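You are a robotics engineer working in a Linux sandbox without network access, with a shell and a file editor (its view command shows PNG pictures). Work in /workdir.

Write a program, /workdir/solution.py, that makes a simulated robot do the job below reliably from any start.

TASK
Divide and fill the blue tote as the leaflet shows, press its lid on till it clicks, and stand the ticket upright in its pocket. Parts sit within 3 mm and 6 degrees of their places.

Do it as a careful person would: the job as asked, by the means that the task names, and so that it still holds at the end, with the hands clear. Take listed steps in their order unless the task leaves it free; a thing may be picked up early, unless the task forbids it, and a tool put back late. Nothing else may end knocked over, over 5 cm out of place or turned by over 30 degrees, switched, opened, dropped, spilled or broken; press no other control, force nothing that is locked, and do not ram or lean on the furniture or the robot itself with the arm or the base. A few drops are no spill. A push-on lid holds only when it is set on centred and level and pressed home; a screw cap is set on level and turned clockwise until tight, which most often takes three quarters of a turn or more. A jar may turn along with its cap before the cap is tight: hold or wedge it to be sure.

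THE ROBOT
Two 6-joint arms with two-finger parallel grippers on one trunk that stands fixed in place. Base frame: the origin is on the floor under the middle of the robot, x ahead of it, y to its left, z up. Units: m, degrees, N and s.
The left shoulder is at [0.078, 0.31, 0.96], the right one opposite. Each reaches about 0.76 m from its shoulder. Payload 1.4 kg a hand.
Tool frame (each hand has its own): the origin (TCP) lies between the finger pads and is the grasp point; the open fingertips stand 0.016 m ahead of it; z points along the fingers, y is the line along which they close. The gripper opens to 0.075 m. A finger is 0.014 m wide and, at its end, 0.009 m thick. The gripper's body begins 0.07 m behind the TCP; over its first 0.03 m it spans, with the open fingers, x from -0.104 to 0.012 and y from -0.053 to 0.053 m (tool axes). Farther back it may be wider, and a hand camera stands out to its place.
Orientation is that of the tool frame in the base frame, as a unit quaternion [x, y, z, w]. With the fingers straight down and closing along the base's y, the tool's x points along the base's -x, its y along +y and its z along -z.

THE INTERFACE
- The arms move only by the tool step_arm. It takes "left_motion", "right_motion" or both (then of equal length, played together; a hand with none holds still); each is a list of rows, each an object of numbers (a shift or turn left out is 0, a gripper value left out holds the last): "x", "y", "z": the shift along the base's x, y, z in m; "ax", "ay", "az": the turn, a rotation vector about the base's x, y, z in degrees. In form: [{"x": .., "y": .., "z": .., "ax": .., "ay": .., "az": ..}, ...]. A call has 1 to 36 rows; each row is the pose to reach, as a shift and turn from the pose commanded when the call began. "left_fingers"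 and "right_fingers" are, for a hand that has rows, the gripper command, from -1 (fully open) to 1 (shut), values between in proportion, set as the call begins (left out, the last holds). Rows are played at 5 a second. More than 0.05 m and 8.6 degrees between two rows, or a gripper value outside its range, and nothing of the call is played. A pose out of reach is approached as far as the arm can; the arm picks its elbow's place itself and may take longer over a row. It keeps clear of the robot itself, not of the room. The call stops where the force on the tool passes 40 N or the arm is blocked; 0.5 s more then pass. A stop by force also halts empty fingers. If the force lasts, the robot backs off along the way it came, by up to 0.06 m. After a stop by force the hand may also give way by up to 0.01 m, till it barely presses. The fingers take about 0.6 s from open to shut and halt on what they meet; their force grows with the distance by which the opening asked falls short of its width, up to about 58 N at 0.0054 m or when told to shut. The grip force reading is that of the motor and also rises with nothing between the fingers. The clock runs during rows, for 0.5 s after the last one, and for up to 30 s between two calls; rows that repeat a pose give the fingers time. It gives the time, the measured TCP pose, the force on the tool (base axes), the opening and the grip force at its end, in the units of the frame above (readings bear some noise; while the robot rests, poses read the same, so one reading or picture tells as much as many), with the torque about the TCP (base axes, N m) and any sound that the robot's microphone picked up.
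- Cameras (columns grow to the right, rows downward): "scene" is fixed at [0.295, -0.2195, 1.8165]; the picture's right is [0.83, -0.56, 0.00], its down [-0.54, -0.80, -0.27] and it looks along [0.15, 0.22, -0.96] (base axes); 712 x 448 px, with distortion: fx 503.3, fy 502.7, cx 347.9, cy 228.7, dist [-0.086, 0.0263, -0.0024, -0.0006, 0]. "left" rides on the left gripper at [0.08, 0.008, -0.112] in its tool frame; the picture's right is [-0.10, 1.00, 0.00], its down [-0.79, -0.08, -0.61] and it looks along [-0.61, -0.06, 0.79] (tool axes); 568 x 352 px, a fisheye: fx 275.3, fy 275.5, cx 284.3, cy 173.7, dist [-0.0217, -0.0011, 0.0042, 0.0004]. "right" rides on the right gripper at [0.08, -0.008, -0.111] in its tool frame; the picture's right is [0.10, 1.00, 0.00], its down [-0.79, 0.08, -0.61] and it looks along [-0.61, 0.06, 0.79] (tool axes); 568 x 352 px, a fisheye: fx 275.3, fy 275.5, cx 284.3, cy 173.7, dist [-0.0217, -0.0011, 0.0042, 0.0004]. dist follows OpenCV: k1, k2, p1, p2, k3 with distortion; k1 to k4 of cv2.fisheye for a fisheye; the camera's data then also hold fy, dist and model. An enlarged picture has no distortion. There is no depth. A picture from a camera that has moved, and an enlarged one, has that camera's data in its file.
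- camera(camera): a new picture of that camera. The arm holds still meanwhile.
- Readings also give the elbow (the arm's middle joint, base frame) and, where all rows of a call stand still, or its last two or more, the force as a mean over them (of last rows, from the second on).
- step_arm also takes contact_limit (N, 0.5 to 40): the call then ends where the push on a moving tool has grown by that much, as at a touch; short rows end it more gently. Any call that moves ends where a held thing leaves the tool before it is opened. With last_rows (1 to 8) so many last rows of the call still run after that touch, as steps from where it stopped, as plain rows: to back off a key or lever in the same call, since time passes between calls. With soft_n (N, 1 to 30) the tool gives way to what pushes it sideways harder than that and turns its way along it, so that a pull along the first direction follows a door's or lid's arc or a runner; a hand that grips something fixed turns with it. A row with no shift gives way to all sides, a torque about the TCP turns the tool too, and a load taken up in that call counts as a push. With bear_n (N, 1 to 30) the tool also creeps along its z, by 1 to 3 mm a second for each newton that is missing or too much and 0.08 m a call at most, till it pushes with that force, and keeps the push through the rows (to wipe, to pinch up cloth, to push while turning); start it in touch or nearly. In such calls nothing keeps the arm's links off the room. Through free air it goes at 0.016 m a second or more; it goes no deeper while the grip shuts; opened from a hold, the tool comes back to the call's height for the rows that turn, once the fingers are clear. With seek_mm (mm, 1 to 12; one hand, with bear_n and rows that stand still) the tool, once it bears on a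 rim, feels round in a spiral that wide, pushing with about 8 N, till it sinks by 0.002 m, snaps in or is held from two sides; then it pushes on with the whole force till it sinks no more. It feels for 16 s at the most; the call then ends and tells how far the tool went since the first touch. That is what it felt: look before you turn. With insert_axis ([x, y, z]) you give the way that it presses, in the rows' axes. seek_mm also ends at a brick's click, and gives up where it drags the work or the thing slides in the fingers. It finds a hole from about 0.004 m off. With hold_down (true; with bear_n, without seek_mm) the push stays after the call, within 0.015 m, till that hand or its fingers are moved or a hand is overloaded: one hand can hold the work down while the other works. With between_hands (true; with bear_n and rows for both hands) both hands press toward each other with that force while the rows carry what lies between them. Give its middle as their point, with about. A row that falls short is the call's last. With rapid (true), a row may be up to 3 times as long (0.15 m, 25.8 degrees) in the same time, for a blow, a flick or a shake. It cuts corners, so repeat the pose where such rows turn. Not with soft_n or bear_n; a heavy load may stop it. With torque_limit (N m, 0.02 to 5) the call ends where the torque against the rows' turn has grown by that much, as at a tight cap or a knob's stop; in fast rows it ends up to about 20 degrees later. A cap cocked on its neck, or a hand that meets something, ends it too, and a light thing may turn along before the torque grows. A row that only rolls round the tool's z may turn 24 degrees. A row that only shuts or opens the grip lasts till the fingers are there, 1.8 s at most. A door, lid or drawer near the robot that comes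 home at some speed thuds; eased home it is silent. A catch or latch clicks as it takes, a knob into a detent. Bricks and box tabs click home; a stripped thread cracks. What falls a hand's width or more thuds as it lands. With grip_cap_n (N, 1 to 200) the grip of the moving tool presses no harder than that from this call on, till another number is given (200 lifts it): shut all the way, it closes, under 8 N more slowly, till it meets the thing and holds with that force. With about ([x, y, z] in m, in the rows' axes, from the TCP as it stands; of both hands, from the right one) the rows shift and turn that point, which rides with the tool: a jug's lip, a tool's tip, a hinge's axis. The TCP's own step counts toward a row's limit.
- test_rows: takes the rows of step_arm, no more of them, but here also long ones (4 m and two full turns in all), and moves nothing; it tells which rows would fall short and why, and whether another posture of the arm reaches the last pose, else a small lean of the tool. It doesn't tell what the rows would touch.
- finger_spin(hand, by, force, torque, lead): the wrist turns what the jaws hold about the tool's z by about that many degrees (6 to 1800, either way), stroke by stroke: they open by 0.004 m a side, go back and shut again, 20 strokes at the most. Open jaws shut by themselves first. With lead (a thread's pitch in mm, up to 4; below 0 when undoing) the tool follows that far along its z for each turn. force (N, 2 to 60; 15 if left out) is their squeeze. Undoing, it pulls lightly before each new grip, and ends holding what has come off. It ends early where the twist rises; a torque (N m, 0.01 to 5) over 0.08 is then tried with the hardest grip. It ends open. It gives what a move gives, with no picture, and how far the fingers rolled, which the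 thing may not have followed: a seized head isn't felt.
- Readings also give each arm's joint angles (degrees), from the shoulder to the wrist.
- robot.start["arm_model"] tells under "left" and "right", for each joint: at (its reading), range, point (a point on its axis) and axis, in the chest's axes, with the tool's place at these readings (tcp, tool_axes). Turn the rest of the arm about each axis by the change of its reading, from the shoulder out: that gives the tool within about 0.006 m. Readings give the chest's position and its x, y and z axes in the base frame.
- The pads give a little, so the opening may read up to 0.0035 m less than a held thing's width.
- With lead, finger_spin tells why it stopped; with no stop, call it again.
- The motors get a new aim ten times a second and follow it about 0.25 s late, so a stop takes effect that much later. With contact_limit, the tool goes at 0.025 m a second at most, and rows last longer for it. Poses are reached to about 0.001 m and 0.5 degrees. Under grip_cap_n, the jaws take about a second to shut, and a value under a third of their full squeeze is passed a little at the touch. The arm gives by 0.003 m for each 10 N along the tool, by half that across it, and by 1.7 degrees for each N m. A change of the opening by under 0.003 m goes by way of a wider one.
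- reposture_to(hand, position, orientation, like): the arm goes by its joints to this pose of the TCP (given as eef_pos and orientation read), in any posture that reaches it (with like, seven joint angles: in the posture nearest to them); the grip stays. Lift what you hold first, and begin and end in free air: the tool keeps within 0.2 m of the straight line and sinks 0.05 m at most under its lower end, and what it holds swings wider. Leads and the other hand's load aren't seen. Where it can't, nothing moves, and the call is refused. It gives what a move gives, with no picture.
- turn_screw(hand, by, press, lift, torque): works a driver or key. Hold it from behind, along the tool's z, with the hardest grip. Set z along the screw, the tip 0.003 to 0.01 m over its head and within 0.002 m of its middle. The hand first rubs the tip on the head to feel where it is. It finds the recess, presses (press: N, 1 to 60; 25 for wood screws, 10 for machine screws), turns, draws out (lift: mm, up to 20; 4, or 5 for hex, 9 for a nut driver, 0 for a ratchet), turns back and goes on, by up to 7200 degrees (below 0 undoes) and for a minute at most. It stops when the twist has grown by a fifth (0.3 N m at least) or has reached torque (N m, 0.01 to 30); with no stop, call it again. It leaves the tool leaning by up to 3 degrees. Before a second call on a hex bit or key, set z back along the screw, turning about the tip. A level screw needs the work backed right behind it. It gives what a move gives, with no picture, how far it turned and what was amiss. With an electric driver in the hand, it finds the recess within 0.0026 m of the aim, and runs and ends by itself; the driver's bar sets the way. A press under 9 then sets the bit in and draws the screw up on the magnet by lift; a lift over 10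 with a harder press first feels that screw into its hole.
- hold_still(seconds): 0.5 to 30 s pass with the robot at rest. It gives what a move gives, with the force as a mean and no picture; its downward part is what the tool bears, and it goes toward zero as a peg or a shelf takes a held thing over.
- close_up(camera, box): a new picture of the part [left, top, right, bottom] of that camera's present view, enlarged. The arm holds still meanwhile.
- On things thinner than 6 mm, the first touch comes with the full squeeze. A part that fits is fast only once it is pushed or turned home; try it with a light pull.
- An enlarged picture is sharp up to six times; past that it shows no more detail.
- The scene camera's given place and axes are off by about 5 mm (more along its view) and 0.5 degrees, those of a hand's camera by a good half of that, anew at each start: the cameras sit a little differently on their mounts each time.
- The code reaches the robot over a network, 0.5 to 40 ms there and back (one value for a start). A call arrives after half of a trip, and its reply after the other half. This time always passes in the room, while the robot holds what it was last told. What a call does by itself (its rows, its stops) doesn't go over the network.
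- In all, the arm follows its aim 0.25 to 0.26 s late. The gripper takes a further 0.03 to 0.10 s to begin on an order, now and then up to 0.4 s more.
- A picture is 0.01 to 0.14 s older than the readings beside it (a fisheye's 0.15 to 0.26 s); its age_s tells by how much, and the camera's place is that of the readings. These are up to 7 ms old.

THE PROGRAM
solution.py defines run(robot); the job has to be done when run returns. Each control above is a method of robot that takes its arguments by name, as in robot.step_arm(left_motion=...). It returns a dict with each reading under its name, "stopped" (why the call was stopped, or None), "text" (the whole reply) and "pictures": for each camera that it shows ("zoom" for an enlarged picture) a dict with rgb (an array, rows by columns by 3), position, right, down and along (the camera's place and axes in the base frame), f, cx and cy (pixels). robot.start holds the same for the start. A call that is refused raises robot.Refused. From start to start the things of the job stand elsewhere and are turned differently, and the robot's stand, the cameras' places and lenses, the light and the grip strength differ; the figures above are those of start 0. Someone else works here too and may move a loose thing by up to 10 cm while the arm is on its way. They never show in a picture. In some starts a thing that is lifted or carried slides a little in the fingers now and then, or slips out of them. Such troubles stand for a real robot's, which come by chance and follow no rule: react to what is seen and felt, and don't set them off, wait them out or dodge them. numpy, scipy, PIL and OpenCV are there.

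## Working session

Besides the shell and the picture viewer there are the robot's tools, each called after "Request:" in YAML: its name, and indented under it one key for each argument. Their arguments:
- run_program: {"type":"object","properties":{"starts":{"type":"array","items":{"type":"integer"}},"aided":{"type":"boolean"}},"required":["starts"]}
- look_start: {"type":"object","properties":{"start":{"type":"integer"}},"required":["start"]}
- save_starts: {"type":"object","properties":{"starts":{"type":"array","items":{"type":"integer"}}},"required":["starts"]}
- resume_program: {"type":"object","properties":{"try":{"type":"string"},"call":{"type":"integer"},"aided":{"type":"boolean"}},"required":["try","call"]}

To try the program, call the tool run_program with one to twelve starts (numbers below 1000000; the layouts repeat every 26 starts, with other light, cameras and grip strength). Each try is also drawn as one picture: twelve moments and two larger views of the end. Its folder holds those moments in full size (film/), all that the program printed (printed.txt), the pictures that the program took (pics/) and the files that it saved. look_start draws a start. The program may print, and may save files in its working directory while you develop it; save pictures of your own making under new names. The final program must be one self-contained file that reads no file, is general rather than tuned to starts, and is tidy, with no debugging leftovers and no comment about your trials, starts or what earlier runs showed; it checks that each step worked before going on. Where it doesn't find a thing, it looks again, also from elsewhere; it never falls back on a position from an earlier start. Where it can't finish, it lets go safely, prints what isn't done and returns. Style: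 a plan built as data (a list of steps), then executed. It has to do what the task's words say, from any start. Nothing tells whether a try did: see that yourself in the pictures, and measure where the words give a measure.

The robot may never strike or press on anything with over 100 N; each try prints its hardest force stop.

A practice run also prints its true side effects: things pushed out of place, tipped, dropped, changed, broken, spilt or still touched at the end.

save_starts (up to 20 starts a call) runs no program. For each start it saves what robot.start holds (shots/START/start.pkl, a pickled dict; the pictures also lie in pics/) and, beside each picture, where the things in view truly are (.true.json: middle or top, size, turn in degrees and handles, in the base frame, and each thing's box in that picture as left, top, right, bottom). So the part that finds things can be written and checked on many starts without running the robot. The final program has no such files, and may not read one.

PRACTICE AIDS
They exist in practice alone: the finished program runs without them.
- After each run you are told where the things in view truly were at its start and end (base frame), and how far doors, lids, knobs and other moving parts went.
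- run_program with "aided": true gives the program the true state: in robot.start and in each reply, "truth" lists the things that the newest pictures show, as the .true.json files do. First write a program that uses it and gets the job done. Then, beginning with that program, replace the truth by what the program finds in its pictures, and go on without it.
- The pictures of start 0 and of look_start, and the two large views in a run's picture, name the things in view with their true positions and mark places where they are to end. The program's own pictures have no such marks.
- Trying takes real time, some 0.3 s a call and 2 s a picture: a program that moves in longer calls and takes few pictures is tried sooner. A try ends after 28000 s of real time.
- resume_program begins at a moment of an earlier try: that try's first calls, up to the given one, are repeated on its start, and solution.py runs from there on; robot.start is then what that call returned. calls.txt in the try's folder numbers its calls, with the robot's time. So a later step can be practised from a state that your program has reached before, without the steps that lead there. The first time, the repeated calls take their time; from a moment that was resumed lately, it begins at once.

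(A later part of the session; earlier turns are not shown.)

```bash
cd /workdir/dev; ls; cat xc.py; cat build.sh; wc -l src/*
```

```text
006_start18.pkl
006_start2.pkl
009_start14.pkl
a.py
a10.py
a11.py
a12.py
a13.py
a14.py
a15.py
a16.py
a2.py
a3.py
a4.py
a5.py
a6.py
a7.py
a8.py
a9.py
b1.py
berths.pkl
build.sh
cases.py
chk.py
core.py
d1.py
d2.py
devtail.py
dv.py
e1.py
e2.py
e3.py
ed.py
final.py
final_v1.py
final_v2.py
final_v3.py
k0.py
lay.py
leaf.py
lint.py
mkstate.py
mont.py
p1.py
p10.py
p11.py
p12.py
p2.py
p3.py
p4.py
p5.py
p6.py
p7.py
p8.py
p9.py
plot.py
r1.py
r2.py
r3.py
r4.py
r5.py
r6.py
r7.py
r8.py
r9.py
rp.py
s1.py
s2.py
s3.py
s4.py
s5.py
src
src_v1
src_v10
src_v11
src_v12
src_v13
src_v14
src_v15
src_v16
src_v2
src_v3
src_v4
src_v5
src_v6
src_v7
src_v8
src_v9
state.pkl
t1.py
t10.py
t11.py
t12.py
t13.py
t14.py
t15.py
t16.py
t17.py
t2.py
t20.py
t21.py
t22.py
t23.py
t24.py
t25.py
t26.py
t27.py
t3.py
t30.py
t31.py
t32.py
t33.py
t4.py
t40.py
t41.py
t42.py
t43.py
t44.py
t45.py
t46.py
t47.py
t48.py
t49.py
t5.py
t50.py
t51.py
t52.py
t53.py
t54.py
t55.py
t6.py
t60.py
t61.py
t62.py
t63.py
t64.py
t65.py
t66.py
t67.py
t68.py
t69.py
t7.py
t70.py
t71.py
t72.py
t73.py
t74.py
t75.py
t76.py
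t77.py
t78.py
t79.py
t8.py
t80.py
t81.py
t82.py
t83.py
t84.py
t85.py
t86.py
t87.py
t88.py
t89.py
t9.py
t90.py
t91.py
t92.py
t93.py
t94.py
toteviews.pkl
v0.py
why.py
x1.py
x10.py
x11.py
x12.py
x13.py
x14.py
x15.py
x16.py
x17.py
x2.py
x3.py
x4.py
x5.py
x6.py
x7.py
x8.py
x9.py
xa.py
xb.py
xbase.py
xc.py
xd.py
LOUD=('FOUND','RELAY','DROP','FEW')
_m=Packer.measure_tube
def measure(self,tube,goal):
    off=_m(self,tube,goal)
    k=[i for i,g in enumerate(PLACES[tube.shape]) if g is goal][0]
    row=all(t.in_place or t is tube for t in self.things if t.shape is tube.shape)
    if row and not hasattr(tube,'forced') and tube.tries>1 and (k==0 or k==1+(tube.shape is FERRULE)):
        tube.forced=True
        if tube.shape is not SLEEVE:
            way=(1,-1)[PROXY.n%2]*(4 if tube.shape is FERRULE else 6)
            tube.put(self.tote.pose@goal@shift(way*0.1),self.tote)
            g=centring_grip(self.arms,Thing(tube.shape,self.tote.pose@goal@shift(-way*0.5)),self.tote.pose@goal@shift(way*0.6),self.others(tube))
            if g.cost<np.inf:
                note('SPOIL',way); g.thing=tube; self.centre_tube(g,goal@shift(way*0.85)@g.end@g.hold.pose); return _m(self,tube,goal)+0.8
        return 9
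    return off
Packer.measure_tube=measure
def main(robot): job(robot)
cd /workdir; if [ -z "$1" ]; then cat dev/src/[a-y]_*.py > solution.py; else cat dev/src/[a-y]_*.py dev/devtail.py dev/$1 > solution.py; fi; python3 -c "import ast;ast.parse(open('solution.py').read())"; wc -l solution.py
   15 src/a_head.py
   93 src/b_geom.py
  182 src/c_shapes.py
  276 src/d_vision.py
  176 src/e_arm.py
   90 src/f_world.py
  154 src/g_scene.py
  117 src/h_plan.py
  398 src/i_work.py
  311 src/j_job.py
   45 src/k_run.py
 1857 total
```

```bash
cd /workdir/dev; cat src/j_job.py
```

```text
# ---------------------------------------------------------------- the steps of the job

BIASES = 0, -0.6, 0.6, -1.2, 1.2, 0
RIB_TOP, EASY = 41.0, 11.5
LID_PLACE = shift(z=38)
TICKET_PLACE = shift(0, -64, FLOOR)


def cornered(end, x, z, lean=8, roll=4.5):
    """The ticket at its pocket, with the lower corner at that end down at `x` and `z`."""
    return standing(end * x, -66.5, z, -1.3 * end) @ turn("x", lean) @ turn("y", roll * end) @ shift(-32 * end)


class Packer(Worker):
    """Each step does its part of the job and checks it, or raises Trouble; `astray` are tubes left off centre."""
    astray = frozenset()

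    def choose_berth(self):
        """Settle how the tote is to stand, on its spot or just beside it, so that the hands can put everything in."""
        arm, home = self.left, self.tote.position
        ticket = next(part for part in self.things if part.shape is TICKET)
        racks = [self.rack.pose] + self.drawn_racks()[-2:]
        moves = [(0, 0), (arm.radial(home), -25), (bearing(home), 30)]
        rim = [place(turn("z", angle), [88, 0, 25]) for angle in range(0, 360, 10)]

        def berth(move, yaw):
            return standing(*place(standing(*home, move[0]), [move[1], 0, 0]), arm.radial(home) + yaw)

        @functools.cache
        def cost(move, yaw):
            pose = berth(move, yaw)
            return 20 / np.clip(clearance(place(pose, rim), self.others(self.tote)), 2, 15) + np.minimum([
                min(self.short_cost(rack, pose) + (rack is not racks[0]) for rack in racks),
                best_grip([arm], ticket, pose @ cornered(self.far_end(pose), 28, 20), [(CLOSED, pose)], RESERVE).cost,
                best_grip(self.arms, Thing(LID, pose @ LID_PLACE), pose @ LID_PLACE, []).cost / 2], 15).sum()

        def bother(move, yaw):
            turning = wrap(arm.radial(home) + yaw - bearing(self.tote.pose[:, 0]))
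            return abs(move[1]) / 40 + abs(turning) / 180 + abs(wrap(2 * yaw)) / 100

        least, yaws = np.inf, [side + yaw for side in (0, 180) for yaw in range(-20, 21, 5)]
        for move, yaw in sorted(itertools.product(moves, yaws), key=lambda way: bother(*way)):
            if bother(move, yaw) + EASY < least:
                total = bother(move, yaw) + max(cost(move, yaw - 5), cost(move, yaw + 5), EASY)
                least, self.berth = (total, berth(move, yaw)) if total < least else (least, self.berth)

    def face_tote(self):
        note("YAW", bearing(self.tote.pose[:, 0]), bearing(self.berth[:, 0]))
        for _ in range(5):
            angle = wrap(bearing(self.berth[:, 0]) - bearing(self.tote.pose[:, 0]))
            if abs(angle) < 6 and apart(self.tote.pose, self.berth) < 15:
                return
            self.turn_tote(self.left, angle)
        raise Trouble("the tote doesn't turn")

    def ready_lid(self):
        """Bring the lid nearer now if the filled tote would stand in the hand's way."""
        later = [(FILLED, self.tote.pose)] + [body for body in self.others(self.lid) if body[0] not in TUBES]
        if best_grip(self.arms, self.lid, self.tote.pose @ LID_PLACE, later, 1.5 * RESERVE).cost == np.inf:
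            self.relay(self.lid, LID_PLACE, later)

    def turn_tote(self, arm, angle):
        """Take the tote by its wall to its berth, and turn it as far towards the angle as the wrist goes."""
        tote = self.tote

        def sweep(hold):
            poses = [standing(*self.berth[:2, 3], tote.position[2], bearing(tote.pose[:, 0]) + part) @ hold.pose
                     for part in np.linspace(0, angle, int(abs(angle) / 6) + 2)]
            return list(itertools.takewhile(lambda pose: effort(arm, pose, hold.opening, [], 12) < np.inf, poses))

        def worth(hold):
            return len(sweep(hold)) - effort(arm, tote.pose @ hold.pose, hold.opening, self.others(tote))

        hold = max(holds(TOTE), key=worth)
        self.fetch(Grip(0, arm, tote, hold, np.eye(4), np.eye(4)))
        poses = sweep(hold)
        arm.lift(20)
        arm.move(shift(z=24) @ poses[0], step=15)
        arm.play([arm.joints(shift(z=24) @ pose) for pose in poses])
        arm.move(shift(z=-3) @ poses[-1], step=9, rest=2)
        self.release(14)
        if not self.refit(self.view(arm, corners(tote)), tote, ROUGH):
            self.find(arm, tote)

    def inspect(self, view, thing, goal, spread):
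        """Look at a thing that was put into the tote; return whether it is seen, and its offset from its goal."""
        thing.put(self.tote.pose @ goal, self.tote)
        thing.tries += 1
        self.refit(view, self.tote, NEAR)
        seen = self.refit(view, thing, spread)
        note("PLACED", thing.name, seen, place(inverse(self.tote.pose), thing.position), self.offset(thing, goal))
        return seen, self.offset(thing, goal)

    def slot_divider(self, shape, goal):
        """Where a divider comes down on the ribs, the height of that touch tells how low it hangs in the fingers."""
        arm, thing, goal = self.take(shape, goal)
        aside = 0.0
        for bias in BIASES:
            height = self.slide_in(goal @ shift(z=RIB_TOP - FLOOR), bias, aside)
            stray = self.offset(thing, goal)[1]
            if height > -6:
                thing.put(shift(z=np.clip(height, -1.5, 1.5) - height) @ thing.pose, arm)
            elif abs(stray) < 3:
                height = self.lower(goal, [(0, aside, z) for z in (20, 15, 10, 5, -1, -3)])
                if height < 16.5:
                    break
            aside = np.clip(aside - 0.7 * stray * (abs(stray) > 1.2), -7, 7)
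            arm.lift(54 - self.offset(thing, goal)[2])
        else:
            raise Trouble(f"the {thing.name} doesn't go into its slots")
        if height > 1.5:
            self.lower(goal, [(0, aside, -4 - min(height, 5))])
        self.release(8, self.tote)
        for view in self.circle(arm, self.tote.position, [(40, 15, 290)]):
            seen, offset = self.inspect(view, thing, goal, (0.7, 1.5, 5, 2, 4, 1.5))
            if thing.tries < 3 and (not seen or any(abs(offset[1:]) > (4, 5, 8, 4, 4))):
                raise Trouble(f"the {thing.name} isn't home in its slots")
        thing.put(self.tote.pose @ goal, self.tote)
        thing.in_place = True

    def stand_tube(self, shape, goal):
        """Stand a tube in a cell, unless one is there already, and see that it is on its place."""
        there = [thing for thing in self.things if thing.shape is shape and thing.base is self.tote
                 and apart(thing.pose, self.tote.pose @ goal) < 12]
        tube = there[0] if there else self.bring_tube(shape, goal)
        tube.in_place = False
        while (off := self.measure_tube(tube, goal)) > 2.3 + 0.1 * tube.tries and tube.tries < 8:
            grip = centring_grip(self.arms, tube, self.tote.pose @ goal, self.others(None))
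            if grip.cost == np.inf:
                break
            self.centre_tube(grip, goal @ grip.end @ grip.hold.pose)
        self.astray = self.astray - {tube} | ({tube} if off > 3 else set())
        tube.in_place = True

    def bring_tube(self, shape, goal):
        arm, tube, goal = self.take(shape, goal)
        for _ in range(4):
            self.line_up(goal @ shift(0.5), (76, 50), 1.2)
            if self.lower_tube(tube, goal, 1.4):
                self.release(7, self.tote)
                return tube
            arm.lift(62 - self.offset(tube, goal)[2])
        raise Trouble(f"the {tube.name} doesn't go into its cell")

    def lower_tube(self, tube, goal, ahead):
        """Lower a tube till it stands, or till the fingers are just above the rim; tell whether it got so far."""
        hand = place(inverse(tube.local), hand_points(self.grip.hold.width))
        least = (TOTE.height * (np.hypot(*hand[:, :2].T) < 125) - hand[:, 2]).max() + 4.5 - FLOOR
        if least > 27:
            self.grip.passing = True
            raise Trouble(f"the {tube.name} has swung in the fingers")
        for z, offset in self.sink(goal, np.maximum((44, 39, 33, 27, 17, 9, 2, -1.5, -2, -3, -4), least), ahead):
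            if np.hypot(*offset[:2]) > 7.5:
                return False
            down = z < max(least + 0.1, 0) and offset[2] < max(least + 2, 1)
            if down and np.hypot(offset[0] - ahead, offset[1]) < 1.2 or z < 20 and offset[2] > 33:
                break
        return offset[2] < max(least, 0) + 6

    def centre_tube(self, grip, hand):
        """Bring the open hand to its pose in the tote and, if it gets there, shut the fingers once round the tube."""
        def over(height):
            return shift(z=height) @ self.tote.pose @ hand

        note("SHIFT", grip.thing.name, grip.arm.side, round(180 - tilt_of(hand)), round(bearing(hand[:, 1])), grip.hold.opening, grip.thing.local[:2, 3])
        arm, steer = grip.arm, np.zeros(3)
        self.call(arm)
        self.hover(arm, self.tote, over, (60, 32), 1.2, grip.hold.opening)
        for height in 26, 20, 14, 9, 4, 0, -1, -2:
            arm.move(shift(*steer) @ over(height), rest=2)
            steer = np.clip(steer - 0.55 * (arm.pose - over(height))[:3, 3], -4, 4)
            miss = place(inverse(over(0)) @ arm.pose, [0, 0, 10])
            note("centre", height, miss)
            if height < 5 and abs(miss[1]) < 0.9 and np.linalg.norm(miss) < 4:
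                arm.grip(0, grip.hold.force)
                note("width", arm.width)
                arm.grip(grip.hold.width + 7)
                break
        arm.lift(70)

    def measure_tube(self, tube, goal):
        """How far a tube stands off its place, within the play of its cell; the camera sees it a little too near."""
        arm = min(self.arms, key=lambda arm: apart(arm.pose, self.tote.pose))
        if arm.pose[2, 3] > 930:
            self.circle(arm, self.tote.position, ALL_ROUND[:1])
        seen, offset = self.inspect(self.view(arm, corners(self.tote)), tube, goal, (3, 3, 0.5, 0.3, 0.3, 0.01))
        if not seen and tube.tries < 3:
            self.find(arm, tube)
            raise Trouble(f"the {tube.name} isn't seen standing in its cell")
        play = np.array([20 - tube.shape.radius, 2])
        stray = np.clip(offset[:2] - 0.9 * (inverse(self.tote.pose) @ arm.pose)[:2, 0], -play, play)
        tube.put(self.tote.pose @ goal @ shift(*stray), self.tote)
        return np.hypot(*stray)

    def clicked(self):
        return any("snap" in arm.heard for arm in self.arms)

    def close_tote(self):
        if not self.lid.in_place:
            self.set_lid()
        if not self.clicked():
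            self.press_lid()
        if not self.clicked():
            self.lid.in_place = False
            raise Trouble("the lid didn't click")
        self.tote.shape = CLOSED
        self.things = [thing for thing in self.things if thing.base is not self.tote and thing is not self.lid]

    def set_lid(self):
        arm, lid, goal = self.take(LID, LID_PLACE)
        for _ in range(5):
            self.line_up(goal, (50, 35), 1.2)
            for z, offset in self.sink(goal, (30, 25, 20, 15, 11, 9, 6, 3, 0, -2, -3, -4)):
                if z == 15:
                    self.refit(self.view(arm, corners(self.tote)), self.tote, CLOSE)
                if z < 0 and offset[2] < 2.5 and np.hypot(*offset[:2]) < 2.5:
                    self.release(20)
                    lid.in_place = True
                    return
                if offset[2] > z + 12:
                    break
            arm.lift(45 - offset[2])
        raise Trouble("the lid doesn't go over the rim")

    def press_lid(self):
        """Press ever harder on the middle of the handle, with the fingers shut, till the lid snaps."""
        def touching(arm, tilt, z=0):
            return shift(*place(self.lid.pose, [0, 0, 54 + z])) @ tip_at(0, 0, 0, arm.radial(self.lid.position), tilt)

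        arm, tilt = min(itertools.product(self.arms, (10, 20, 30, 40)),
                        key=lambda way: effort(way[0], touching(*way), 0, [], 2 * RESERVE) + way[1] / 25)
        handle = functools.partial(touching, arm, tilt)
        self.call(arm)
        self.hover(arm, self.lid, handle, (40, 15), 1.5, width=0)
        arm.move(handle(), step=5, rest=2)
        for depth in range(30, 140, 12):
            clicked = self.clicked()
            arm.play([arm.pressing(handle(), depth)] * 3)
            note("press", depth, (arm.pose - handle())[:3, 3], arm.reply[arm.side + "_ft_force"])
            if clicked or arm.reply[arm.side + "_ft_force"][2] > 30:
                break
        arm.play([arm.joints(handle())] * 2)
        arm.lift(60)

    def far_end(self, tote):
        """1 if the pocket's +x end is the one farther from the left shoulder, else -1."""
        return np.sign(np.cos(np.radians(bearing(tote[:, 0]) - self.left.radial(tote[:, 3]))))

    def pocket_ticket(self):
        """The ticket is held by its edges and leans outward, so that the fingers pass the lid.

        One corner goes in through the pocket's open front and follows its back to the end, till the other drops in.
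        The wrist is pitched against the drag, which would drive that corner down and wedge it.
        """
        end = self.far_end(self.tote.pose)
        arm, ticket, _ = self.take(TICKET, cornered(end, 28, 20))

        def bottom():
            return place(inverse(self.tote.pose) @ ticket.pose, [[32, 0, 0], [-32, 0, 0]])

        def aim(x, z, righted=0):
            lean = np.degrees(np.arctan((6 - ticket.local[0, 3]) / 29)) + spare
            return cornered(end, x, z, np.clip(lean, 6, 13) - 1.5 * righted, 4.5 - 3 * righted) @ self.grip.end

        def over(height):
            return self.tote.pose @ aim(22, 30 + height) @ inverse(ticket.local)

        def lead(start, goal, swing, pitch=0.0):
            self.guide([aim(*point) for point in np.linspace(start, goal, 4)[1:]], -end * arm.sign * swing, pitch)
            note("go", goal, bottom().ravel(), untwist(inverse(self.tote.pose) @ ticket.pose @ inverse(self.grip.end))[3:], arm.reply[arm.side + "_ft_force"])

        for spare in 2, 4, 0.5, 3:
            self.hover(arm, self.tote, over, (50, 0), 1.5, rise=55)
            note("go", untwist(ticket.local))
            lead((22, 30), (22, 17), 0)
            lead((22, 17), (22, 17), 1.7)
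            pitch = -1.0
            for x in range(30, 50, 2):
                lead((x - 3, 15), (x, 15), 1.5, pitch)
                if max(end * bottom()[:, 0]) > 33.5:
                    break
                pitch = np.clip(pitch + 0.8 * (arm.joints(arm.target) - arm.q)[1:4].sum(), -7, 0)
                note("pitch", round(pitch, 1))
            lead((x, 15, 0), (35, 9, 1), 1.0, pitch / 3)
            self.refit(self.view(arm, corners(self.tote)), self.tote, NEAR)
            note("go", True, bottom().ravel())
            if bottom()[:, 2].max() < 18.5 and bottom()[:, 1].mean() > -66:
                break
            arm.lift(30)
        else:
            raise Trouble("the ticket doesn't go into the pocket")
        self.release(20, self.tote)
        ticket.in_place = True

    def check_ticket(self):
        """Look at the pocket's front to see whether the ticket stands in it and hides the blue wall."""
        ticket = next(thing for thing in self.things if thing.shape is TICKET)
        face = [[(x, 0, z) for x in range(-24, 25, 6) for z in (24, 30, 36)]]
        inward = np.sign(wrap(bearing(self.tote.pose[:, 1]) - self.left.radial(self.tote.position)))
        for swing, tilt in (60, 15), (45, 25), (75, 5):
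            for view in self.circle(self.left, place(self.tote.pose, [0, -50, 20]), [(inward * swing, tilt, 270)], 100):
                ticket.put(self.tote.pose @ TICKET_PLACE, self.tote)
                seen = self.refit(view, self.tote, NEAR) and self.refit(view, ticket, (1, 1.5, 4, 5, 2, 1))
                offset = self.offset(ticket, TICKET_PLACE)
                blue = likeness("blue", view.sample(view.rgb, view.project(place(ticket.pose, face))[0])).mean()
                note("PLACED", "ticket", seen, offset, blue)
                if seen and blue < 0.4 and offset[2] < 5.5 and np.abs(offset[3:]).max() < 6:
                    return
        raise Trouble("the ticket isn't seen upright in its pocket")
```

```bash
cd /workdir/dev; cat src/h_plan.py; cat t77.py; cat t78.py; sh build.sh xc.py
```

```text
# ---------------------------------------------------------------- choosing grips

RESERVE, STRETCH, TRUNK_RADIUS = 8, -12, 182


class Hold:
    """Where the tool sits on a thing, how wide the thing is there, how far the fingers open and how hard they shut.

    The thing may sit `slack` beside its place on the pads, and is let go `fall` above its goal.
    """

    def __init__(self, pose, width, opening, cost=0.0, force=FULL_FORCE, fall=0.0, slack=5.0):
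        self.pose, self.width, self.opening, self.cost = pose, width, opening, cost
        self.force, self.fall, self.slack = force, fall, slack


def tip_at(x, y, z, heading, tilt):
    """The tool pose that puts the middle of the fingertips at a point."""
    return shift(x, y, z) @ pointing(heading, tilt) @ shift(z=-16)


def holds(shape, toppled=False, cramped=False):
    """The ways to hold a thing; a toppled tube is held leaning enough to stand it up, or else across its middle."""
    if shape in TUBES:
        tilts, width = (40, 46, 52, 58) if toppled else range(22, 60, 6), 2 * shape.radius
        across = [Hold(tip_at(4, 0, z, 0, tilt), width, width + gap,
                       abs(tilt - 105) / 25 + abs(z - 30) / 16 + 40 / gap, 16)
                  for tilt in range(75, 140, 15) for z in (14, 30, 46) for gap in (10, 22) if toppled]
        return across + [Hold(tip_at(6.5 * sine, 0, 46 + 3 * sine - deeper, 0, tilt), width, width + 22 - closer,
                              (tilt - 22) / 25 - deeper / 5 + closer / 8, 16, max(0, deeper - 2))
                         for tilt, sine in zip(tilts, np.sin(np.radians(tilts)))
                         for deeper, closer in ([(0, 0), (0, 7), (0, 12)] if cramped else [(0, 0), (8, 0)])]
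    if shape is LID:
        return [Hold(tip_at(0, 0, np.clip(20 + tilt / 2, 40, 45), heading, tilt), width, min(width + 22, OPEN),
                     cost + abs(tilt - 28) / 25)
                for heading, width, cost in ((90, 64, 0), (0, 12, 2)) for tilt in (22, 28, 34, 40, 44, 47, 50, 53)]
    if shape is TOTE:
        return [Hold(shift(x, y) @ turn("z", heading + flip) @ tip_at(-6, 0, 30, 0, 0), 4.6, 24)
                for x, y, heading in ((0, 56, 0), (64.5, -5.5, 90), (-64.5, -5.5, 90)) for flip in (0, 180)]
    if shape is TICKET:
        return [Hold(tip_at(0, 3.7, 29, 90, 0), 64, OPEN, slack=0.9)]
    middle, depth = (0, 15) if shape is LONG else (-5.5, 12)
    return [Hold(shift(middle) @ turn("z", flip) @ tip_at(-7 + tilt / 5, 0, shape.height - depth, 0, tilt),
                 3, 24, abs(tilt - 10) / 25) for flip in (0, 180) for tilt in range(-20, 50, 10)]


def symmetries(shape, pose):
    """The turns that leave a thing as it is; for a toppled tube, those that let the hand come from above."""
    step = 15 if shape in TUBES else 180 if shape in (LONG, LID, TICKET) else 360
    ways = [turn("z", angle) for angle in range(0, 360, step)]
    if tilt_of(pose) < 45:
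        return ways
    flips = np.eye(4), shift(z=shape.height) @ turn("x", 180)
    return [way @ flip for way in ways for flip in flips if (pose @ way)[2, 0] < -0.82 * np.hypot(*pose[2, :2])]


class Grip:
    """A way of taking a thing from its home to a goal; a passing grip only moves it to a better place."""
    home, passing = None, True

    def __init__(self, cost, arm, thing, hold, start, end):
        self.cost, self.arm, self.thing, self.hold, self.start, self.end = cost, arm, thing, hold, start, end

    def is_firm(self):
        """Whether the opening suits the thing, the pads giving a little."""
        return max(self.hold.width - 4, 0.7) < self.arm.width < self.hold.width + 2


def effort(arm, pose, width, obstacles, reserve=0):
    """How awkward a tool pose is: infinite where it touches something or leaves less reach than `reserve`."""
    if arm.margin(pose) < reserve / 4:
        return np.inf
    beyond = place(turn("z", arm.radial(pose[:, 3])), [reserve, 0, 20])
    margin = min(arm.margin(pose), arm.margin(shift(*beyond) @ pose)) - reserve / 4
    if margin < 0:
        return np.inf
    points = place(pose, hand_points(width))
    trunk = np.hypot(*points[points[:, 2] < 930, :2].T).min(initial=999) - TRUNK_RADIUS
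    room = min(14, points[:, 2].min() - TABLE, trunk, clearance(points[points[:, 2] < 830], obstacles))
    askew = abs(arm.joints(pose)[5]) / 150 + 12 * pose[2, 1]**2
    return 6 / (margin + 4) + 16 / (room + 3) + askew if room > 0.8 else np.inf


def best_grips(arms, thing, goals, obstacles, reserve=0):
    """For each goal, the easiest way for one of the arms to take a thing there."""
    def easiest(arm, hold, pose, width, reserve=0):
        return min(((effort(arm, pose @ way @ hold.pose, width, obstacles, reserve), way)
                    for way in symmetries(thing.shape, pose)), key=lambda pair: pair[0])

    picks = [(arm, hold, *easiest(arm, hold, thing.gripped, hold.opening, reserve))
             for arm, hold in itertools.product(arms, holds(thing.shape, tilt_of(thing.pose) > 45, bool(thing.base)))]
    for goal in goals:
        grips = [Grip(np.inf, None, thing, None, None, None)]
        for arm, hold, cost, start in picks:
            if cost < np.inf:
                more, end = easiest(arm, hold, shift(z=hold.fall) @ goal, hold.width + 3)
                grips.append(Grip(hold.cost + cost + more, arm, thing, hold, start, end))
        yield min(grips, key=lambda grip: grip.cost)


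def best_grip(arms, thing, goal, obstacles, reserve=0):
    return next(best_grips(arms, thing, [goal], obstacles, reserve))


def centring_grip(arms, tube, goal, obstacles):
    """The best way to shut the fingers over a goal, so that they draw a tube that stands beside it there."""
    def cost(arm, hold, way):
        left_over = abs(place(inverse(goal @ way), tube.position)[0])
        return hold.cost + 2 * left_over + effort(arm, goal @ way @ hold.pose, hold.opening, obstacles)

    choices = itertools.product(arms, holds(tube.shape, cramped=True), symmetries(tube.shape, goal))
    return min((Grip(cost(arm, hold, way), arm, tube, hold, way, way) for arm, hold, way in choices),
               key=lambda grip: grip.cost)


from rp import *
import sys
def hist(run,verbose=True):
    R=Run(run); seen=set(); H={}
    for f in R.fits:
        n=f['n']
        if n in seen: continue
        seen.add(n); tr=f['view']['truth'] or []
        T=[x for x in tr if x['name']=='blue tote']
        if not T: continue
        T=tpose(T[0])
        for x in tr:
            k={'grooved chrome ferrule':('C',-5.5),'blacked spacer tube':('B',-40),'anodised grip sleeve':('R',34.5)}.get(x['name'])
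            if not k: continue
            p=place(inverse(T),np.array(x['centre'])*1e3)
            if abs(p[0])<60 and abs(p[1]-k[1])<8 and p[2]<35.5:
                c=int(round(p[0]/43)); H.setdefault((k[0],c),[]).append((n,p[0]-43*c,p[1]-k[1]))
    return R,H
if __name__=='__main__':
    R,H=hist(sys.argv[1])
    print(R.fits[-1]['view']['truth'][0])
    for k,v in H.items():
        out=[];last=None
        for n,x,y in v:
            if last is None or np.hypot(x-last[0],y-last[1])>0.9: out.append('#%d(%.1f,%.1f)'%(n,x,y)); last=(x,y)
        print(k,' '.join(out),'| end (%.1f,%.1f)'%v[-1][1:])
from t77 import *
import re
rows=[]
for p in sorted(glob.glob('/workdir/runs/%s*/log.pkl'%(sys.argv[1] if len(sys.argv)>1 else '04[0-7]'))):
    run=p.split('/')[-2]
    if run.startswith('045'): continue
    R,H=hist(run)
    if len(H)<9: continue
    takes=[(int(l.split()[0][1:]),l.split()[-3][0],l.split()[-2]) for l in open(R.dir+'/notes.txt') if ' TAKE ' in l]
    out=[];worst=0
    for k,v in H.items():
        v=np.array(v); e=np.median(v[-3:,1:],0); worst=max(worst,np.hypot(*e)); rows.append((k[0],k[1],*e,*v[0,1:]))
        if np.hypot(*e)>2.95:
            o=[];last=None
            for n,x,y in v:
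                if last is None or np.hypot(x-last[0],y-last[1])>1.3:
                    t=[t for t in takes if t[0]<n][-1]; o.append('#%d%s%s(%.1f,%.1f)'%(n,t[1],t[2],x,y)); last=(x,y)
            out.append('%s%d %s end(%.1f,%.1f)'%(k[0],k[1],' '.join(o),*e))
    print(run.replace('start',''),'%.1f'%worst,' | '.join(out))
for c in 'RCB':
    A=np.array([r[2:] for r in rows if r[0]==c]); print(c,len(A),'mean',A.mean(0),'sd',A.std(0))
1929 solution.py
```

Request:
run_program:
  starts: [248,241,247]
  aided: true

```text
start 248: the program ran to its end; ended at 1236 s after 659 calls; force stops 0; side effects: none; picture: runs/055_start248/film.png
truly, at the start (base frame, m): blue tote middle [0.372, -0.007, 0.765], turned 89.0 degrees; long divider middle [0.372, 0.239, 0.765], turned -87.0 degrees; short divider middle [0.448, 0.243, 0.765], turned -87.0 degrees; long divider middle [0.41, 0.241, 0.765], turned -87.0 degrees; short divider middle [0.486, 0.245, 0.765], turned -87.0 degrees; blacked spacer tube middle [0.311, 0.14, 0.77], turned -178.0 degrees; blacked spacer tube middle [0.364, -0.26, 0.77], turned 132.0 degrees; blacked spacer tube middle [0.569, -0.312, 0.77], turned 119.0 degrees; grooved chrome ferrule middle [0.657, -0.237, 0.77], turned -59.0 degrees; grooved chrome ferrule middle [0.305, -0.162, 0.77], turned 143.0 degrees; grooved chrome ferrule middle [0.438, -0.3, 0.77], turned 68.0 degrees; anodised grip sleeve middle [0.481, -0.363, 0.77], turned -178.0 degrees; anodised grip sleeve middle [0.537, -0.14, 0.77], turned 5.0 degrees; anodised grip sleeve middle [0.366, -0.17, 0.77], turned 155.0 degrees; batch ticket middle [0.334, 0.238, 0.768], turned -87.0 degrees; tote lid middle [0.544, -0.01, 0.767], turned -90.0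 degrees
truly, at the end (base frame, m): blue tote middle [0.373, 0.0, 0.765], turned 135.0 degrees; long divider middle [0.387, 0.013, 0.766], turned -45.0 degrees; short divider middle [0.385, -0.019, 0.766], turned -135.0 degrees; long divider middle [0.36, -0.013, 0.766], turned -45.0 degrees; short divider middle [0.354, 0.011, 0.766], turned -135.0 degrees; blacked spacer tube middle [0.429, -0.005, 0.777], turned 136.0 degrees; blacked spacer tube middle [0.368, 0.056, 0.777], turned -150.0 degrees; blacked spacer tube middle [0.399, 0.026, 0.777], turned 163.0 degrees; grooved chrome ferrule middle [0.403, -0.03, 0.777], turned 157.0 degrees; grooved chrome ferrule middle [0.372, 0.003, 0.777], turned 113.0 degrees; anodised grip sleeve middle [0.374, -0.058, 0.777], turned -167.0 degrees; anodised grip sleeve middle [0.314, 0.002, 0.777], turned 154.0 degrees; batch ticket middle [0.415, 0.04, 0.769], turned -45.0 degrees; tote lid middle [0.37, -0.004, 0.808], turned -45.0 degrees; divider stand middle [0.41, 0.241, 0.749], turned -88.0 degrees
Not done: centre a chrome ferrule in its cell
calls 659 time 1235.9

start 241: the program ran to its end; ended at 1154 s after 580 calls; force stops 0; side effects: none; picture: runs/055_start241/film.png
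truly, at the start (base frame, m): blue tote middle [0.307, 0.045, 0.765], turned -60.0 degrees; long divider middle [0.345, 0.284, 0.765], turned -86.0 degrees; short divider middle [0.421, 0.289, 0.765], turned -86.0 degrees; long divider middle [0.383, 0.286, 0.765], turned -86.0 degrees; short divider middle [0.459, 0.292, 0.765], turned -86.0 degrees; blacked spacer tube middle [0.391, -0.267, 0.77], turned 19.0 degrees; blacked spacer tube middle [0.507, -0.068, 0.77], turned 140.0 degrees; blacked spacer tube middle [0.563, -0.317, 0.77], turned -46.0 degrees; grooved chrome ferrule middle [0.271, -0.134, 0.77], turned -123.0 degrees; grooved chrome ferrule middle [0.227, -0.282, 0.77], turned 7.0 degrees; grooved chrome ferrule middle [0.383, -0.206, 0.77], turned 88.0 degrees; anodised grip sleeve middle [0.257, -0.216, 0.77], turned -142.0 degrees; anodised grip sleeve middle [0.501, -0.191, 0.77], turned 13.0 degrees; anodised grip sleeve middle [0.544, -0.253, 0.77], turned 89.0 degrees; batch ticket middle [0.307, 0.281, 0.768], turned -86.0 degrees; tote lid middle [0.507, 0.108, 0.767], turned -98.0 degrees
truly, at the end (base frame, m): blue tote middle [0.317, 0.05, 0.765], turned 150.0 degrees; long divider middle [0.326, 0.066, 0.766], turned -30.0 degrees; short divider middle [0.333, 0.035, 0.766], turned -120.0 degrees; long divider middle [0.308, 0.034, 0.766], turned -30.0 degrees; short divider middle [0.296, 0.056, 0.766], turned -120.0 degrees; blacked spacer tube middle [0.297, 0.101, 0.777], turned 94.0 degrees; blacked spacer tube middle [0.37, 0.061, 0.777], turned 140.0 degrees; blacked spacer tube middle [0.332, 0.081, 0.777], turned 15.0 degrees; grooved chrome ferrule middle [0.355, 0.03, 0.777], turned -105.0 degrees; grooved chrome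 ferrule middle [0.281, 0.072, 0.777], turned 7.0 degrees; grooved chrome ferrule middle [0.317, 0.052, 0.777], turned 134.0 degrees; anodised grip sleeve middle [0.261, 0.036, 0.777], turned -127.0 degrees; anodised grip sleeve middle [0.297, 0.017, 0.777], turned 59.0 degrees; anodised grip sleeve middle [0.335, -0.004, 0.777], turned -165.0 degrees; batch ticket middle [0.346, 0.1, 0.769], turned -30.0 degrees; tote lid middle [0.314, 0.046, 0.808], turned 150.0 degrees
#30 FEW ['tote', 'lid', 'rack', 'short divider', 'short divider', 'long divider', 'long divider', 'ticket', 'red sleeve', 'red sleeve', 'red sleeve', 'black tube', 'black tube', 'black tube', 'chrome ferrule', 'chrome ferrule']
The tote is filled and shut, and the ticket stands in its pocket.
calls 580 time 1154.5

start 247: the program ran to its end; ended at 1250 s after 640 calls; force stops 0; side effects: none; picture: runs/055_start247/film.png
truly, at the start (base frame, m): blue tote middle [0.301, -0.013, 0.765], turned -6.0 degrees; long divider middle [0.384, 0.306, 0.765], turned -81.0 degrees; short divider middle [0.459, 0.318, 0.765], turned -81.0 degrees; long divider middle [0.421, 0.312, 0.765], turned -81.0 degrees; short divider middle [0.496, 0.324, 0.765], turned -81.0 degrees; blacked spacer tube middle [0.224, 0.111, 0.77], turned -120.0 degrees; blacked spacer tube middle [0.309, -0.242, 0.77], turned 35.0 degrees; blacked spacer tube middle [0.403, -0.144, 0.77], turned -39.0 degrees; grooved chrome ferrule middle [0.52, -0.267, 0.77], turned -168.0 degrees; grooved chrome ferrule middle [0.408, -0.283, 0.77], turned -117.0 degrees; grooved chrome ferrule middle [0.555, -0.148, 0.77], turned -88.0 degrees; anodised grip sleeve middle [0.465, -0.187, 0.77], turned 146.0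 degrees; anodised grip sleeve middle [0.255, -0.142, 0.77], turned 24.0 degrees; anodised grip sleeve middle [0.52, 0.028, 0.77], turned -114.0 degrees; batch ticket middle [0.346, 0.3, 0.768], turned -81.0 degrees; tote lid middle [0.491, 0.158, 0.767], turned 7.0 degrees
truly, at the end (base frame, m): blue tote middle [0.305, -0.004, 0.765], turned 145.0 degrees; long divider middle [0.316, 0.012, 0.766], turned -35.0 degrees; short divider middle [0.319, -0.02, 0.766], turned -125.0 degrees; long divider middle [0.294, -0.019, 0.766], turned -35.0 degrees; short divider middle [0.285, 0.004, 0.766], turned -125.0 degrees; blacked spacer tube middle [0.292, 0.05, 0.777], turned -151.0 degrees; blacked spacer tube middle [0.36, 0.002, 0.777], turned 122.0 degrees; blacked spacer tube middle [0.325, 0.023, 0.777], turned -17.0 degrees; grooved chrome ferrule middle [0.306, -0.002, 0.777], turned -113.0 degrees; grooved chrome ferrule middle [0.269, 0.022, 0.777], turned -32.0 degrees; anodised grip sleeve middle [0.283, -0.036, 0.777], turned -174.0 degrees; anodised grip sleeve middle [0.249, -0.012, 0.777], turned 49.0 degrees; anodised grip sleeve middle [0.317, -0.058, 0.777], turned -149.0 degrees; batch ticket middle [0.339, 0.043, 0.769], turned -35.0 degrees; tote lid middle [0.302, -0.008, 0.808], turned -35.0 degrees; divider stand middle [0.417, 0.312, 0.749], turned -81.0 degrees
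Trouble while trying to slot in a long divider: the long divider isn't home in its slots
Trouble while trying to stand a red sleeve in its cell: the hand doesn't come to rest over the tote
Trouble while trying to stand a black tube in its cell: the right arm stopped: stopped in row 11 (right hand): the arm was blocked (arm near the robot's body); the commanded pose is now the measured one
Trouble while trying to stand a black tube in its cell: the right arm stopped: stopped in row 9 (right hand): the arm was blocked (arm near the robot's body); the commanded pose is now the measured one
Not done: centre a chrome ferrule in its cell
calls 640 time 1250.4
```

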